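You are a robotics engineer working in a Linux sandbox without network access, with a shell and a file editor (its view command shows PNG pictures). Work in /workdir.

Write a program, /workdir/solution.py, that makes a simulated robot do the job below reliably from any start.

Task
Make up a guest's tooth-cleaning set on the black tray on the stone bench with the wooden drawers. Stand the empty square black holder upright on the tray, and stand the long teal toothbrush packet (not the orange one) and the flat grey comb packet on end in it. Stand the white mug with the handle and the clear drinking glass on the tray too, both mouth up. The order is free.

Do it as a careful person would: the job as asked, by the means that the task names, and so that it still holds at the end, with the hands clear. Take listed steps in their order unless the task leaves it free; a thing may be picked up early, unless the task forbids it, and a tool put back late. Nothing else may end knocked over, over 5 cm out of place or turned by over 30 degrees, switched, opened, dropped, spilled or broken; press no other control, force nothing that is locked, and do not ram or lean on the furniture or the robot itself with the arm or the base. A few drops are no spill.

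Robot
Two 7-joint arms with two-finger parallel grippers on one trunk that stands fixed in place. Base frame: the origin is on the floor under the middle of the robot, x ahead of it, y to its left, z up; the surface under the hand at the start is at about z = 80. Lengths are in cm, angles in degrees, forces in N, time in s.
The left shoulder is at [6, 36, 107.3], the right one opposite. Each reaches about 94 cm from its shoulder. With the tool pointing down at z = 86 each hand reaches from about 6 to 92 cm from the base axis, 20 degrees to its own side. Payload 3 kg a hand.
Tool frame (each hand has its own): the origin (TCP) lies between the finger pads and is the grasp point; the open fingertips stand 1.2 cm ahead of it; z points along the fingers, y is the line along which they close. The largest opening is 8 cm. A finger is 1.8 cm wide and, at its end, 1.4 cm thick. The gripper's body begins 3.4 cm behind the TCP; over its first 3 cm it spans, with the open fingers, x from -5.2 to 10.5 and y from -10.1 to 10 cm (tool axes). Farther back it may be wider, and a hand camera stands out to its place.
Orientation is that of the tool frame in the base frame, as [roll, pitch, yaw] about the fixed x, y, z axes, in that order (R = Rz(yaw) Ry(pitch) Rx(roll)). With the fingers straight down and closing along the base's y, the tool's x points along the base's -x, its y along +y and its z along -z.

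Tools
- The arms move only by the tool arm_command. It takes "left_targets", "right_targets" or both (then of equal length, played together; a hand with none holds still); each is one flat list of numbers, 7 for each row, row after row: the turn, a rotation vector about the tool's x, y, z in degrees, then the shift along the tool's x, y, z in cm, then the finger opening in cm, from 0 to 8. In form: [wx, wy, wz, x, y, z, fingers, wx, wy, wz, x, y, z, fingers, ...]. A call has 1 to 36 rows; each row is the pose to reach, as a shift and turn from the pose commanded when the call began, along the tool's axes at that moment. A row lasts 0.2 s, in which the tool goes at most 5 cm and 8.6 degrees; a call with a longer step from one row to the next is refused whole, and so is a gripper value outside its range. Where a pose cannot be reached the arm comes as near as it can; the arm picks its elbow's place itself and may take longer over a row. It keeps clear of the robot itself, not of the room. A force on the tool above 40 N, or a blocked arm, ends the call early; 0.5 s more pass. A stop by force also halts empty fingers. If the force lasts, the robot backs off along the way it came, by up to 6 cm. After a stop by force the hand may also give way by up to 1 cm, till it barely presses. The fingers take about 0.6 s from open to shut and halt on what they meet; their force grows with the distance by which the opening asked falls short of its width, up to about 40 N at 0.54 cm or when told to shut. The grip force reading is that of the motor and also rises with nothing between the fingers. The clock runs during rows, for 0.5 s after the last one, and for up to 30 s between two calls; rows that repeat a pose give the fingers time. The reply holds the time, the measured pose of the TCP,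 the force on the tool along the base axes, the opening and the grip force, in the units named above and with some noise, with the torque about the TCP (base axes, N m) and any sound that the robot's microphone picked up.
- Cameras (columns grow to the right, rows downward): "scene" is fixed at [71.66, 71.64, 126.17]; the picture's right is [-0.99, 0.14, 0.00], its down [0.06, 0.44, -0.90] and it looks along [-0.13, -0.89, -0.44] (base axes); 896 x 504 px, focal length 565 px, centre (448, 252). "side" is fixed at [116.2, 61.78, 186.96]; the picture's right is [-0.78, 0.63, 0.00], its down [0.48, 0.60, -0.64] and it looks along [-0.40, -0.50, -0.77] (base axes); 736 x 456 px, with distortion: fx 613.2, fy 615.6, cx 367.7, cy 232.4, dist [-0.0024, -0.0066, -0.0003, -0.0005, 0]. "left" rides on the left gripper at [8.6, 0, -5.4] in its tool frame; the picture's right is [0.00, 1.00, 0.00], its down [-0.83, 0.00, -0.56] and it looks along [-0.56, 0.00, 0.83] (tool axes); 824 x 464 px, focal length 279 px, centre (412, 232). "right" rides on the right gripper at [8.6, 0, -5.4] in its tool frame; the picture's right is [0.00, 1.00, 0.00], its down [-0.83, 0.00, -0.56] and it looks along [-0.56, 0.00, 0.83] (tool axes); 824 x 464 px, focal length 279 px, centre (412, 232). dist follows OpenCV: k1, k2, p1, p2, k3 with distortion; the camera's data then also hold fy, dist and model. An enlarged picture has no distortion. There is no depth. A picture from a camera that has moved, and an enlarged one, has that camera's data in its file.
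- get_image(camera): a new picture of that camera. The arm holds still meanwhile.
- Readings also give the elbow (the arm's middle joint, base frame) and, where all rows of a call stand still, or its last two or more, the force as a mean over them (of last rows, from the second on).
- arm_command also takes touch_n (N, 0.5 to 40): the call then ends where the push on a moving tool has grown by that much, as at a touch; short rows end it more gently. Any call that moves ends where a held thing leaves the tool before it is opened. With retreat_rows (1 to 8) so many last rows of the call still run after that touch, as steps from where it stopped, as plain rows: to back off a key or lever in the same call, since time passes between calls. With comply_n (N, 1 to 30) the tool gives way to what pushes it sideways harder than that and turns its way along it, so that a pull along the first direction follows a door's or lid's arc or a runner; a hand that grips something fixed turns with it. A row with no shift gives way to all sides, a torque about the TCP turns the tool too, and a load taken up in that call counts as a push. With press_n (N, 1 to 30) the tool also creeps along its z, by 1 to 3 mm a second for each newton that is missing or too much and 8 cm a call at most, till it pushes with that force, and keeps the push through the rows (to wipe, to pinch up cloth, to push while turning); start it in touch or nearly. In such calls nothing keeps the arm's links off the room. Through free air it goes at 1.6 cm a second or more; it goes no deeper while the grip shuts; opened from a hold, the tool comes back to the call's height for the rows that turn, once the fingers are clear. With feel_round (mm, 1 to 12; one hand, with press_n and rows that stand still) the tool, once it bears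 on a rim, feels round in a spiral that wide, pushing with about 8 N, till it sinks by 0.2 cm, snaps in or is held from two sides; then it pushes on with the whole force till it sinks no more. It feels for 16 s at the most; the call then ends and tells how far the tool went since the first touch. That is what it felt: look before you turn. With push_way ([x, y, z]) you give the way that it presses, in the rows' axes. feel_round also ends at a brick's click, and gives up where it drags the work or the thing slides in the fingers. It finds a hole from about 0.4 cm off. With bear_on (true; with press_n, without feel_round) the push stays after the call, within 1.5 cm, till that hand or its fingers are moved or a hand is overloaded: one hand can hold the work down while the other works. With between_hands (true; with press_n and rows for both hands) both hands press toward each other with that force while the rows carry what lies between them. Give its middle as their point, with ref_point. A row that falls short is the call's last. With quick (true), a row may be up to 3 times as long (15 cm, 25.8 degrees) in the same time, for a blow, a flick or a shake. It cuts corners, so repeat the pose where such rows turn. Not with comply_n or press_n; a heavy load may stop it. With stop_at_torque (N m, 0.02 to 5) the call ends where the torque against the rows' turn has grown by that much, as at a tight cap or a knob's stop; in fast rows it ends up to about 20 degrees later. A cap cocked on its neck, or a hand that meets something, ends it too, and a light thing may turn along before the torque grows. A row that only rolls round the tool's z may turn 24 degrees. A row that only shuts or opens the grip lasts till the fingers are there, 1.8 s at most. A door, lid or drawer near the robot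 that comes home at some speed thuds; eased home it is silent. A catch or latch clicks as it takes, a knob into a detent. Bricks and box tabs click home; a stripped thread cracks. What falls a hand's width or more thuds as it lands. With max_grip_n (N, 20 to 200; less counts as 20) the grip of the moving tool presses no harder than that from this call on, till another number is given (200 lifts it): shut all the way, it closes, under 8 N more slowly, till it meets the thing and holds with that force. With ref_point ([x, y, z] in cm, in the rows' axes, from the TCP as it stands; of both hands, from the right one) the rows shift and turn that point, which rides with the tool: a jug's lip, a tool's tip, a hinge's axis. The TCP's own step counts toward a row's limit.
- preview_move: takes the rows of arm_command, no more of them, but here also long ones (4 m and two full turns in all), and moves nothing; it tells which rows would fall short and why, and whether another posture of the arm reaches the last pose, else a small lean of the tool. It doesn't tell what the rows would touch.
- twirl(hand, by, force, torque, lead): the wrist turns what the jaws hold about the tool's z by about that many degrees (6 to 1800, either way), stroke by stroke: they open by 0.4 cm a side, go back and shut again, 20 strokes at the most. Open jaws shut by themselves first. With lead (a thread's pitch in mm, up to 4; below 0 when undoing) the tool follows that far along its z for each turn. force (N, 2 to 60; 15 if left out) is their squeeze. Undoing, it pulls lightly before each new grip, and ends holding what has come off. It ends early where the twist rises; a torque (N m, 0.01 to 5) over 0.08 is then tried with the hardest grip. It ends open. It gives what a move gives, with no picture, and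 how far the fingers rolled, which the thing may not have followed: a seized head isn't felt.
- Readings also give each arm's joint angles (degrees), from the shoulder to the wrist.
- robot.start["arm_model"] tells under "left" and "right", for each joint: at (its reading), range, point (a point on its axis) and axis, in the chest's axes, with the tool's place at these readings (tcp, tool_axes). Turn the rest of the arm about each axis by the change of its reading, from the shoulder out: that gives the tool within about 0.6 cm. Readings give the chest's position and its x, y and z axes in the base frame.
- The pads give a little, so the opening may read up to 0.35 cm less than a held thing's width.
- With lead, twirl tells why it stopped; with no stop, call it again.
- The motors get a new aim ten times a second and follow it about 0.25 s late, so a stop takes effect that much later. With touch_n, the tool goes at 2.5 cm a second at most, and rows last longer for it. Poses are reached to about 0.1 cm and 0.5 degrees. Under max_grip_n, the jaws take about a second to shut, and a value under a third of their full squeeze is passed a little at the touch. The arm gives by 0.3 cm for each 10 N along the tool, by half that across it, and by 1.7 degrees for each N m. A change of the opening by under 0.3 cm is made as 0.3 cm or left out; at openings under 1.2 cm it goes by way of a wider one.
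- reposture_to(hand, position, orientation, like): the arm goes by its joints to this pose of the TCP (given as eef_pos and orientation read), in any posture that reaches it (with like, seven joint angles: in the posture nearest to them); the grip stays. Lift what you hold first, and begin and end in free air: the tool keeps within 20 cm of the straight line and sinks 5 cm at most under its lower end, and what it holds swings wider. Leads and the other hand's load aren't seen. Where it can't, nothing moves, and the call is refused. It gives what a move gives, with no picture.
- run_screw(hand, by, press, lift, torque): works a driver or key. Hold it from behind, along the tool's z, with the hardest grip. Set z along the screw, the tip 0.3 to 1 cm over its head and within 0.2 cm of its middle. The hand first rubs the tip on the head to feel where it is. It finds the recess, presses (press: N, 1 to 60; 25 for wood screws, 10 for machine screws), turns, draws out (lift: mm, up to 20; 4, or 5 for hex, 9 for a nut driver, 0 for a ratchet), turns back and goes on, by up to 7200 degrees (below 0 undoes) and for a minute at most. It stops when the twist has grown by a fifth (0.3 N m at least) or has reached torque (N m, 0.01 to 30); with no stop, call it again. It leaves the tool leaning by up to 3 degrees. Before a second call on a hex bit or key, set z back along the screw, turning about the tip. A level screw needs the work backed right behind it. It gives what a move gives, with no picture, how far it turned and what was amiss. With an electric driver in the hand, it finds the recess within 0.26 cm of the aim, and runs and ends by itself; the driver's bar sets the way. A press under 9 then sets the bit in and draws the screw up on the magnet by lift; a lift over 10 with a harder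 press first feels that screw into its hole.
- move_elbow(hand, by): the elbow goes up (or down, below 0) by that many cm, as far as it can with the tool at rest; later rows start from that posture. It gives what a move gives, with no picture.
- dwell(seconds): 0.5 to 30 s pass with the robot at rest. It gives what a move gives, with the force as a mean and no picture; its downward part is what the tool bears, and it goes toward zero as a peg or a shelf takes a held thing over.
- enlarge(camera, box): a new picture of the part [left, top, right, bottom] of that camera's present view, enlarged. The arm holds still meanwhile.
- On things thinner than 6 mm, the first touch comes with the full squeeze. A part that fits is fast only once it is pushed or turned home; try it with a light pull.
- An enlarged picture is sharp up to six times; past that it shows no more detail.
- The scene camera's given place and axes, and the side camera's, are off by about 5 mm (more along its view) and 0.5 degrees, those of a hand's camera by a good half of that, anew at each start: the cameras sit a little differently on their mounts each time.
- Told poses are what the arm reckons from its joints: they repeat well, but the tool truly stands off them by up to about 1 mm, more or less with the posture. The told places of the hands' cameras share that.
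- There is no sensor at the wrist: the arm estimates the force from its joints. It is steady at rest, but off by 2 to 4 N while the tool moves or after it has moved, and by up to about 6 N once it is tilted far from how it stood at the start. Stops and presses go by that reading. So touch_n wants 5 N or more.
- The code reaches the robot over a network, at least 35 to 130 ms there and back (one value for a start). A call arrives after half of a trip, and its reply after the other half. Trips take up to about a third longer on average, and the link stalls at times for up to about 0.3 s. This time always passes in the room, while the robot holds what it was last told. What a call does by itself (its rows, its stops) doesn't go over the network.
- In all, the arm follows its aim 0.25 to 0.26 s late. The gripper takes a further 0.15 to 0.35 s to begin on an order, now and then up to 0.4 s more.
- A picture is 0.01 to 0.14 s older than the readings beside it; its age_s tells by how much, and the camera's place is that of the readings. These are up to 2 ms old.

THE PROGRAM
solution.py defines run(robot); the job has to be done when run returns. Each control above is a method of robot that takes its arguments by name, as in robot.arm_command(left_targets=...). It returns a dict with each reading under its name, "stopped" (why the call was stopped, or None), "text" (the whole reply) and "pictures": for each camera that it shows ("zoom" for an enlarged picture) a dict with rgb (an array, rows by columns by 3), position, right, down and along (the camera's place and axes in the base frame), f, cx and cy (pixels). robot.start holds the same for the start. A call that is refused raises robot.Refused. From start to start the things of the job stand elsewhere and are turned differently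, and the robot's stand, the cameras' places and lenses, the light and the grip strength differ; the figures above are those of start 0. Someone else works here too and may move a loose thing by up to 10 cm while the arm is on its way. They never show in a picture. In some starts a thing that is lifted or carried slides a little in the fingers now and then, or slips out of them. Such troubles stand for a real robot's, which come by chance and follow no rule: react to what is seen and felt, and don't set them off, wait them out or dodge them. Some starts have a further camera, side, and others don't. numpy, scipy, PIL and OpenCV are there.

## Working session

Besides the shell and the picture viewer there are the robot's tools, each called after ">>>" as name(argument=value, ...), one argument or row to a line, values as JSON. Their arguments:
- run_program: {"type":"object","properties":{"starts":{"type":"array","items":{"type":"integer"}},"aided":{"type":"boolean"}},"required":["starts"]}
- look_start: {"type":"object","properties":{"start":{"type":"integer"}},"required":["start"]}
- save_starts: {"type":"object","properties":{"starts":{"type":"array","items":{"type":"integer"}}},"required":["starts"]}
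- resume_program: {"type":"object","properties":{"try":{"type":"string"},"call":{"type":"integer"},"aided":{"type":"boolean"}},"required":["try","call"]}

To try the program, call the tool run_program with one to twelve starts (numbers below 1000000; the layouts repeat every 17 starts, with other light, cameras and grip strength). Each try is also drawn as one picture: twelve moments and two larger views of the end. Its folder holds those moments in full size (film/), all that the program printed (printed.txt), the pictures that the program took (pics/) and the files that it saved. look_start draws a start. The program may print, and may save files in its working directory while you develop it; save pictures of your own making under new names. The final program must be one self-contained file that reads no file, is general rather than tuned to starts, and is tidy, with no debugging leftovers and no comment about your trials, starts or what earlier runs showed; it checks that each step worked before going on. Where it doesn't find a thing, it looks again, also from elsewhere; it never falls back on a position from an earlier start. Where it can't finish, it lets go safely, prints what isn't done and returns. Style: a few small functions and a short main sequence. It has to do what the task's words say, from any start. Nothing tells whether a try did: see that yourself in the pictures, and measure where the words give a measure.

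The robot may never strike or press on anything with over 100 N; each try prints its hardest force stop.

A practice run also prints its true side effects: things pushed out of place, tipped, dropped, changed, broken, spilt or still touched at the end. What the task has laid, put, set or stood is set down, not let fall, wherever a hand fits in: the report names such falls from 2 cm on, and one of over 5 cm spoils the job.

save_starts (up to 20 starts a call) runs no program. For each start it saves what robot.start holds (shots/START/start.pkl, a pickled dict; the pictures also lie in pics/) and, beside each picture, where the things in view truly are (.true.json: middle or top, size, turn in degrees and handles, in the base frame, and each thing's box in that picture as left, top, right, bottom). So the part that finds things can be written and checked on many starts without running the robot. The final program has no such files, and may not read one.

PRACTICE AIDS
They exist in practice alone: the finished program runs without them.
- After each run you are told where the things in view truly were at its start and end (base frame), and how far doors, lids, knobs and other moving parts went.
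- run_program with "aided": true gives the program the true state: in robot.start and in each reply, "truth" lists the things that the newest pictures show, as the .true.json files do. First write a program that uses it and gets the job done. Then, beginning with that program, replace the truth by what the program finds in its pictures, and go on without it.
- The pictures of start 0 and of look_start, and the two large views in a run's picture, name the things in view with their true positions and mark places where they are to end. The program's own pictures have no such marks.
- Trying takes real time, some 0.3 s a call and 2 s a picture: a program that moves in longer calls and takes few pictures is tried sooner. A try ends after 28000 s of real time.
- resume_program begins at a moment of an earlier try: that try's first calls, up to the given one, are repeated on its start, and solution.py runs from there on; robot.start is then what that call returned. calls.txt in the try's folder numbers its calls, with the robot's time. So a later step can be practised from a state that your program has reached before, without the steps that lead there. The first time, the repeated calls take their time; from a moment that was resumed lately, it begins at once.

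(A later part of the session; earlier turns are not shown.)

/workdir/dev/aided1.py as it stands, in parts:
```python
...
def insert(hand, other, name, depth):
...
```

```bash
cd /workdir; for s in 0 1 2 4 5 6 7 8; do echo "== $s"; grep -E "MOVED|stop |^[a-z]+$" runs/004_start$s/printed.txt | grep -v "changed by as much" | cut -c1-230; done; echo; sed -n 1,40p runs/004_start7/printed.txt | cut -c1-200
```

```text
== 0
mug
glass
holder
  stop left [ 64.62  -4.27  91.02 -90.3   -0.2 ] stopped in row 8 (left hand): the held thing left the tool; the commanded pose is now the measured one
brush
comb
comb
comb
== 1
mug
glass
holder
  MOVED holder [ 76.  13. 180.] [  83.1   12.8 -180. ] 52.9
== 2
mug
glass
  OTHER MOVED mug [ 76.1  -9.  180. ] [ 73.9 -25.8] -111.0 0 29.5
  OTHER MOVED mug [  73.9  -25.8 -111. ] [ 76.4 -37.2] -83.0 0 44.8
  OTHER MOVED tray [ 64.7 -28.7 174. ] [ 69.6 -44.1] 201.0 0 44.8
holder
brush
brush
brush
comb
  OTHER MOVED brush [ 57.4  17.6 232. ] [57.9  5.2] 251.0 176 161.6
  OTHER MOVED brush [ 57.9   5.2 251. ] [61.9 12.6] 267.0 180 187.4
== 4
mug
glass
  OTHER MOVED mug [  61.4   -3.8 -118. ] [ 75.5 -26.6] -94.0 0 30.5
holder
brush
comb
comb
comb
== 5
mug
glass
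holder
brush
brush
brush
comb
  OTHER MOVED brush [ 58.8  18.7 117. ] [59.   7.3] 108.0 2 157.4
  OTHER MOVED brush [ 59.    7.3 108. ] [60.7 10.3] 123.0 0 184.7
== 6
mug
glass
holder
brush
brush
brush
comb
== 7
mug
glass
holder
  OTHER MOVED mug [ 58.6 -29.4 -38. ] [ 56.1 -45.6] -38.0 0 61.3
  OTHER MOVED glass [58.2  5.6 72. ] [ 68.5 -23.9] 77.0 0 61.3
  OTHER MOVED tray [ 65.2 -23.1 248. ] [ 62.9 -41.8] 246.0 0 64.9
brush
comb
comb
comb
== 8
mug
glass
holder
brush
brush
brush
comb

mug
  plan mug right 4.34 [ 75.1  -2.6  88.1 -15.    0. ] [ 58.5 -29.7 323. ]
   t=13.3 mug c=[74.2, 1.0, 84.7] yaw=180.0 tilt=0 z=[80.0, 89.5] rel=[1.82 3.16 3.3 ] w=3.02 F=[0.6, 0.2, -0.7]
   t=14.7 mug c=[74.2, 1.0, 84.7] yaw=180.0 tilt=0 z=[80.0, 89.5] rel=[1.79 3.13 3.43] w=0.59 F=[-1.3, 0.7, 0.4]
  route mug 2.8 357 [[76.1, 1.0, 180.0], [71.4, -7.3, 218.6], [64.9, -18.5, 271.1], [58.5, -29.7, 323.0]]
   t=16.6 mug c=[74.2, 1.0, 84.7] yaw=180.0 tilt=0 z=[80.0, 89.5] rel=[1.86 3.24 6.2 ] w=0.59 F=[-0.1, 0.9, -3.8]
   t=22.4 mug c=[60.1, -30.7, 87.5] yaw=-39.0 tilt=1 z=[82.6, 92.4] rel=[1.78 3.08 3.35] w=0.59 F=[-0.7, 1.4, -3.9]
  stop right [ 61.44 -27.32  88.54 128.    -0.  ] stopped in row 11 (right hand): the force on the tool changed by as much as was asked; the commanded pose now lies on the row's line, as far along as 
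   t=25.9 mug c=[60.0, -30.6, 85.2] yaw=-38.0 tilt=1 z=[80.4, 90.1] rel=[1.7  3.14 3.35] w=0.59 F=[-0.8, 0.6, -2.4]
   t=27.1 mug c=[60.1, -30.6, 85.1] yaw=-38.0 tilt=0 z=[80.4, 89.9] rel=[1.73 2.99 3.41] w=2.59 F=[-0.7, 1.2, -1.0]
   t=29.3 mug c=[60.1, -30.6, 85.1] yaw=-38.0 tilt=0 z=[80.4, 89.9] rel=[ 1.75  3.   15.45] w=2.59 F=[-0.5, 1.4, -0.9]
glass
  plan glass right 5.97 [58.3  8.9 87.8 -2.   0. ] [ 68.6 -24.5  75. ]
   t=38.6 glass c=[58.2, 5.2, 84.6] yaw=73.0 tilt=0 z=[80.0, 89.2] rel=[-0.05 -3.75  3.11] w=2.99 F=[0.3, -0.2, -0.9]
   t=39.8 glass c=[58.1, 5.3, 84.7] yaw=71.0 tilt=1 z=[80.0, 89.4] rel=[ 0.04 -3.51  3.2 ] w=0.39 F=[-1.0, -2.1, 2.4]
  route glass 2.8 326 [[58.2, 5.2, 73.0], [64.0, -11.3, 74.1], [66.9, -19.5, 74.7], [68.6, -24.5, 75.0]]
   t=41.8 glass c=[58.2, 5.6, 87.1] yaw=72.0 tilt=4 z=[82.1, 92.0] rel=[ 0.02 -3.4   3.26] w=0.38 F=[-0.2, 1.1, -2.6]
   t=45.4 glass c=[58.2, 5.6, 87.1] yaw=72.0 tilt=4 z=[82.1, 92.0] rel=[10.46 26.4   3.6 ] w=0.33 F=[0.8, 2.9, -3.6]
  stop right [ 68.66 -20.66  89.02  -0.1    0.1 ] stopped in row 10 (right hand): the force on the tool changed by as much as was asked; the commanded pose now lies on the row's line, as far along as 
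   t=48.2 glass c=[58.2, 5.6, 87.1] yaw=72.0 tilt=4 z=[82.1, 92.0] rel=[10.51 26.25  1.76] w=0.31 F=[0.2, 1.2, -3.4]
   t=49.2 glass c=[58.2, 5.6, 87.1] yaw=72.0 tilt=4 z=[82.1, 92.0] rel=[10.56 26.36  1.78] w=2.61 F=[-0.6, -0.4, -1.3]
   t=51.4 glass c=[58.2, 5.6, 87.1] yaw=72.0 tilt=4 z=[82.1, 92.0] rel=[10.54 26.34 13.95] w=2.61 F=[0.0, 0.8, -1.0]
holder
  plan holder right 3.31 [76.   9.4 88.3  0.  20. ] [ 65.1 -14.1 125. ]
   t=58.1 holder c=[76.0, 13.0, 84.8] yaw=180.0 tilt=0 z=[80.0, 89.7] rel=[1.24 3.57 3.29] w=3.02 F=[-0.1, 0.8, -0.8]
   t=59.3 holder c=[76.0, 13.0, 84.8] yaw=180.0 tilt=0 z=[80.0, 89.7] rel=[1.25 3.59 3.27] w=0.29 F=[-0.1, 0.7, -0.2]
  route holder 2.8 288 [[76.0, 13.0, 180.0], [73.9, 7.9, 169.6], [67.3, -8.6, 136.1], [65.1, -14.1, 125.0]]
  OTHER MOVED mug [ 58.6 -29.4 -38. ] [ 56.1 -45.6] -38.0 0 61.3
  OTHER MOVED glass [58.2  5.6 72. ] [ 68.5 -23.9] 77.0 0 61.3
   t=61.3 holder c=[75.9, 13.1, 87.6] yaw=180.0 tilt=0 z=[82.7, 92.5] rel=[1.24 3.63 3.22] w=0.29 F=[0.4, -0.7, -3.1]
  OTHER MOVED tray [ 65.2 -23.1 248. ] [ 62.9 -41.8] 246.0 0 64.9
   t=64.9 holder c=[65.1, -14.0, 87.7] yaw=125.0 tilt=0 z=[82.8, 92.5] rel=[1.23 3.64 3.16] w=0.29 F=[0.9, -0.1, -1.5]
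   t=67.8 holder c=[65.1, -14.0, 85.1] yaw=125.0 tilt=0 z=[80.2, 89.9] rel=[1.25 3.63 3.16] w=0.29 F=[1.0, 0.7, -1.5]
   t=69.1 holder c=[65.0, -14.0, 84.8] yaw=125.0 tilt=0 z=[80.0, 89.7] rel=[1.33 3.59 3.45] w=2.57 F=[-0.3, -1.0, 0.0]
   t=71.3 holder c=[65.0, -14.0, 84.8] yaw=125.0 tilt=0 z=[80.0, 89.7] rel=[ 5.48  3.5  14.72] w=2.57 F=[0.6, -0.6, -0.4]
brush
  plan brush left 7.2 [67.6 29.  81.3  0.   0. ] [66.  4.  0.]
   t=81.9 brush c=[68.0, 29.0, 80.7] yaw=-90.0 tilt=0 z=[80.0, 81.4] rel=[-0.38  0.07  0.65] w=6.1 F=[-1.7, 1.1, 4.3]
   t=83.7 brush c=[68.0, 29.0, 80.7] yaw=-90.0 tilt=0 z=[80.0, 81.4] rel=[-0.42  0.02  0.59] w=4.62 F=[-3.1, 1.5, 3.9]
  route brush 2.8 310 [[68.0, 29.0, 0.0], [67.5, 23.2, 0.0], [66.2, 6.3, 0.0], [66.0, 4.0, 0.0]]
```

```bash
cd /workdir; grep -A22 '^holder' runs/004_start0/printed.txt | cut -c1-170; echo; grep -A12 '^holder' runs/004_start1/printed.txt | cut -c1-170|head -4; grep -A12 '^mug' runs/004_start6/printed.txt | cut -c1-170; ls runs/004_start7/pics | tr '\n' ' ' | cut -c1-700
```

```text
holder
  plan holder left 7.06 [ 77.    8.   88.3 -90.    0. ] [ 67.  -6. 180.]
   t=59.8 holder c=[81.0, 8.0, 84.8] yaw=180.0 tilt=0 z=[80.0, 89.7] rel=[-0.03  4.01  3.46] w=2.96 F=[0.2, 0.0, 0.8]
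   t=60.9 holder c=[81.1, 8.0, 84.8] yaw=-180.0 tilt=0 z=[80.0, 89.7] rel=[-0.06  4.11  3.45] w=0.28 F=[-0.1, 0.6, 1.1]
  route holder 2.8 345 [[81.0, 8.0, 180.0], [78.4, 5.4, 180.0], [69.8, -3.2, 180.0], [67.0, -6.0, 180.0]]
   t=63.1 holder c=[81.0, 7.9, 87.8] yaw=-180.0 tilt=1 z=[82.9, 92.7] rel=[-0.05  4.05  3.3 ] w=0.28 F=[-0.5, 0.4, -1.1]
  stop left [ 64.62  -4.27  91.02 -90.3   -0.2 ] stopped in row 8 (left hand): the held thing left the tool; the commanded pose is now the measured one
   t=65.2 holder c=[81.0, 7.9, 87.8] yaw=-180.0 tilt=1 z=[82.9, 92.7] rel=[12.24 16.3   3.32] w=0.0 F=[0.8, -0.1, 1.2]
   t=66.4 holder c=[81.0, 7.9, 87.8] yaw=-180.0 tilt=1 z=[82.9, 92.7] rel=[12.29 16.29  3.3 ] w=2.6 F=[0.5, 0.3, 1.2]
   t=68.6 holder c=[72.8, -0.2, 84.8] yaw=180.0 tilt=0 z=[80.0, 89.7] rel=[ 4.17  8.12 18.26] w=2.6 F=[0.1, -0.1, 0.0]
  plan holder right 5.49 [72.8  3.4 88.3  0.   0. ] [ 79.1 -38.5 215. ]
   t=80.1 holder c=[72.8, -0.2, 84.8] yaw=180.0 tilt=0 z=[80.0, 89.7] rel=[ 0.03 -3.59  3.49] w=2.96 F=[0.9, -1.2, -0.2]
   t=81.2 holder c=[72.8, -0.2, 84.8] yaw=180.0 tilt=0 z=[80.0, 89.7] rel=[ 0.05 -3.58  3.46] w=0.28 F=[1.5, -0.7, -0.2]
  route holder 2.8 357 [[72.8, -0.2, 180.0], [74.3, -9.1, 188.2], [78.5, -34.9, 211.7], [79.1, -38.5, 215.0]]
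   t=83.0 holder c=[72.7, -0.3, 87.6] yaw=180.0 tilt=0 z=[82.7, 92.5] rel=[ 0.09 -3.66  3.43] w=0.28 F=[2.0, -0.2, -3.5]
   t=87.0 holder c=[79.1, -38.7, 87.8] yaw=-145.0 tilt=1 z=[82.9, 92.7] rel=[ 0.1  -3.55  3.43] w=0.28 F=[1.7, -0.7, -2.6]
   t=90.0 holder c=[79.2, -38.6, 85.3] yaw=-145.0 tilt=0 z=[80.4, 90.1] rel=[ 0.07 -3.65  3.37] w=0.28 F=[1.7, 0.0, 0.0]
   t=91.6 holder c=[79.2, -38.6, 85.2] yaw=-145.0 tilt=0 z=[80.4, 90.1] rel=[ 0.07 -3.65  3.47] w=2.56 F=[1.1, 0.1, -2.7]
   t=93.7 holder c=[79.2, -38.6, 85.2] yaw=-145.0 tilt=0 z=[80.4, 90.1] rel=[ 0.04 -3.72 15.3 ] w=2.56 F=[-1.6, -0.7, -0.5]
brush
  plan brush left 6.69 [73.6 24.  81.3  0.   0. ] [67. -6. 60.]
   t=104.7 brush c=[73.0, 24.0, 80.7] yaw=-90.0 tilt=0 z=[80.0, 81.4] rel=[0.63 0.06 0.56] w=6.08 F=[-1.0, 0.9, 2.0]
   t=106.4 brush c=[73.0, 23.9, 80.7] yaw=-90.0 tilt=0 z=[80.0, 81.4] rel=[ 0.63 -0.04  0.56] w=4.6 F=[-1.1, 0.8, 2.0]

holder
  plan holder right 1.81 [76.   9.4 88.3  0.  20. ] [ 80.7 -31.9 125. ]
  MOVED holder [ 76.  13. 180.] [  83.1   12.8 -180. ] 52.9
Traceback (most recent call last):
mug
  plan mug right 4.62 [76.1 -7.7 88.1  0.   0. ] [ 62.8 -51.8 304. ]
  stop right [76.11 -7.71 90.68  0.2  -0.  ] stopped in row 7 (right hand): the force on the tool changed by as much as was asked; the commanded pose now lies on the row'
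   t=14.4 mug c=[74.2, -4.0, 84.7] yaw=180.0 tilt=0 z=[80.0, 89.5] rel=[1.9  3.7  5.99] w=3.0 F=[0.8, -1.1, 1.2]
   t=15.6 mug c=[74.2, -4.0, 84.7] yaw=180.0 tilt=0 z=[80.0, 89.5] rel=[1.9  3.7  5.98] w=0.0 F=[0.9, -0.7, 0.7]
  route mug 2.8 426 [[76.1, -4.0, 180.0], [72.5, -16.9, 213.5], [67.6, -34.4, 259.0], [62.8, -51.8, 304.0]]
   t=16.9 mug c=[74.2, -4.0, 84.7] yaw=180.0 tilt=0 z=[80.0, 89.5] rel=[1.99 3.68 6.22] w=0.0 F=[1.1, -0.2, 0.8]
   t=22.0 mug c=[74.3, -13.1, 84.7] yaw=-176.0 tilt=0 z=[80.0, 89.5] rel=[-25.48 -27.59   6.3 ] w=0.0 F=[0.8, 1.4, 0.9]
   t=24.9 mug c=[74.3, -13.1, 84.7] yaw=-176.0 tilt=0 z=[80.0, 89.5] rel=[-25.79 -27.36   3.5 ] w=0.0 F=[0.7, -0.8, 2.6]
   t=26.1 mug c=[74.3, -13.1, 84.7] yaw=-176.0 tilt=0 z=[80.0, 89.5] rel=[-25.79 -27.35   3.5 ] w=2.6 F=[0.6, -0.8, 2.6]
   t=28.2 mug c=[74.3, -13.1, 84.7] yaw=-176.0 tilt=0 z=[80.0, 89.5] rel=[-25.68 -27.4   15.53] w=2.6 F=[2.3, -1.1, 0.3]
glass
  plan glass right 5.95 [61.4  3.8 87.8  3.   0. ] [ 74.  -50.1 120. ]
000_left.json 000_left.png 000_right.json 000_right.png 000_scene.json 000_scene.png 000_side.json 000_side.png 002_left.json 002_left.png 004_right.json 004_right.png 008_right.json 008_right.png 010_right.json 010_right.png 015_right.json 015_right.png 018_right.json 018_right.png 023_right.json 023_right.png 026_right.json 026_right.png 028_right.json 028_right.png 033_right.json 033_right.png 036_right.json 036_right.png 041_right.json 041_right.png 043_right.json 043_right.png 045_right.json 045_right.png 050_right.json 050_right.png 053_right.json 053_right.png 058_right.json 058_right.png 062_left.json 062_left.png 064_left.json 064_left.png 069_left.json 069_left.png 072_left.json 07
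```

View /workdir/runs/004_start7/film.png

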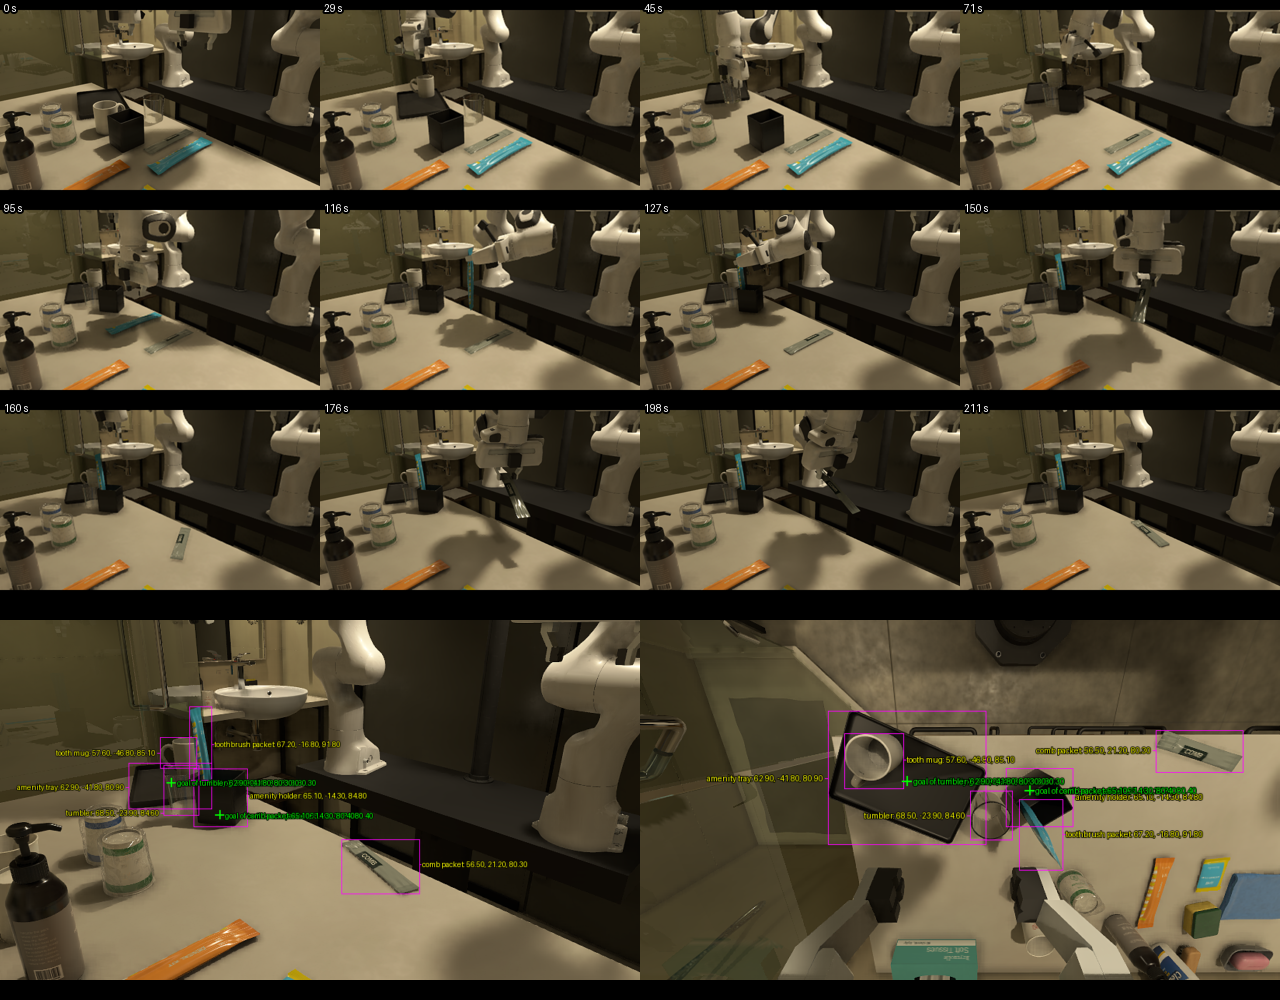

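```bash
cd /workdir; cat > dev/geo.py <<'E'
import json,numpy as np,cv2
def load(f):
    d=json.load(open(f[:-4]+'.json')); d={k:np.array(v) if isinstance(v,list) else v for k,v in d.items()}
    d['rgb']=cv2.imread(f)[...,::-1].copy(); return d
def ray(d,u,v): return d['along']+(u-d['cx'])/d['f']*d['right']+(v-d['cy'])/d['f']*d['down']
def hit(d,u,v,z):
    r=ray(d,u,v); return d['position']+r*(z-d['position'][2])/r[2]
def proj(d,P):
    q=P-d['position']; z=q@d['along']
    return np.stack([d['cx']+d['f']*(q@d['right'])/z,d['cy']+d['f']*(q@d['down'])/z],-1)
def bev(d,z,x0=40,x1=115,y0=-90,y1=80,s=0.15):
    X,Y=np.meshgrid(np.arange(x1,x0,-s),np.arange(y1,y0,-s),indexing='ij')
    uv=proj(d,np.dstack([X,Y,X*0+z])).astype(np.float32)
    return cv2.remap(d['rgb'],uv[...,0],uv[...,1],cv2.INTER_LINEAR)
E
python3 - <<'E'
import sys; sys.path.insert(0,'dev')
from geo import *
d=load('runs/002_start3/pics/004_right.png')
for z in (0,10):
  print([hit(d,u,v,z).round(1) for u,v in [(190,25),(315,143),(60,20)]])
print('bench corner',hit(d,233,150,80),hit(d,295,440,80))
print('edge',[hit(d,u,v,z).round(1) for (u,v,z) in [(235,175,60),(235,175,80),(0,240,100),(0,240,105)]])
d=load('runs/003_start3/pics/090_right.png'); print(d['position'])
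cv2.imwrite('dev/m1.png',cv2.resize(cv2.imread('runs/003_start3/pics/090_right.png'),None,fx=1.6,fy=1.6))
E
```

```text
[array([  12.4, -111.9,    0. ]), array([ 54. , -70.6,  -0. ]), array([  10.6, -159.2,    0. ])]
[array([  15.5, -105.2,   10. ]), array([ 53.8, -67.3,  10. ]), array([  13.9, -148.7,   10. ])]
bench corner [ 53.02888954 -56.31539957  80.        ] [113.57747975 -55.81126206  80.        ]
edge [array([ 59.3, -69.3,  60. ]), array([ 56.6, -56.8,  80. ]), array([ 59.5, -65.7, 100. ]), array([ 57.6, -57.8, 105. ])]
[ 56.75  -0.76 113.36]
```

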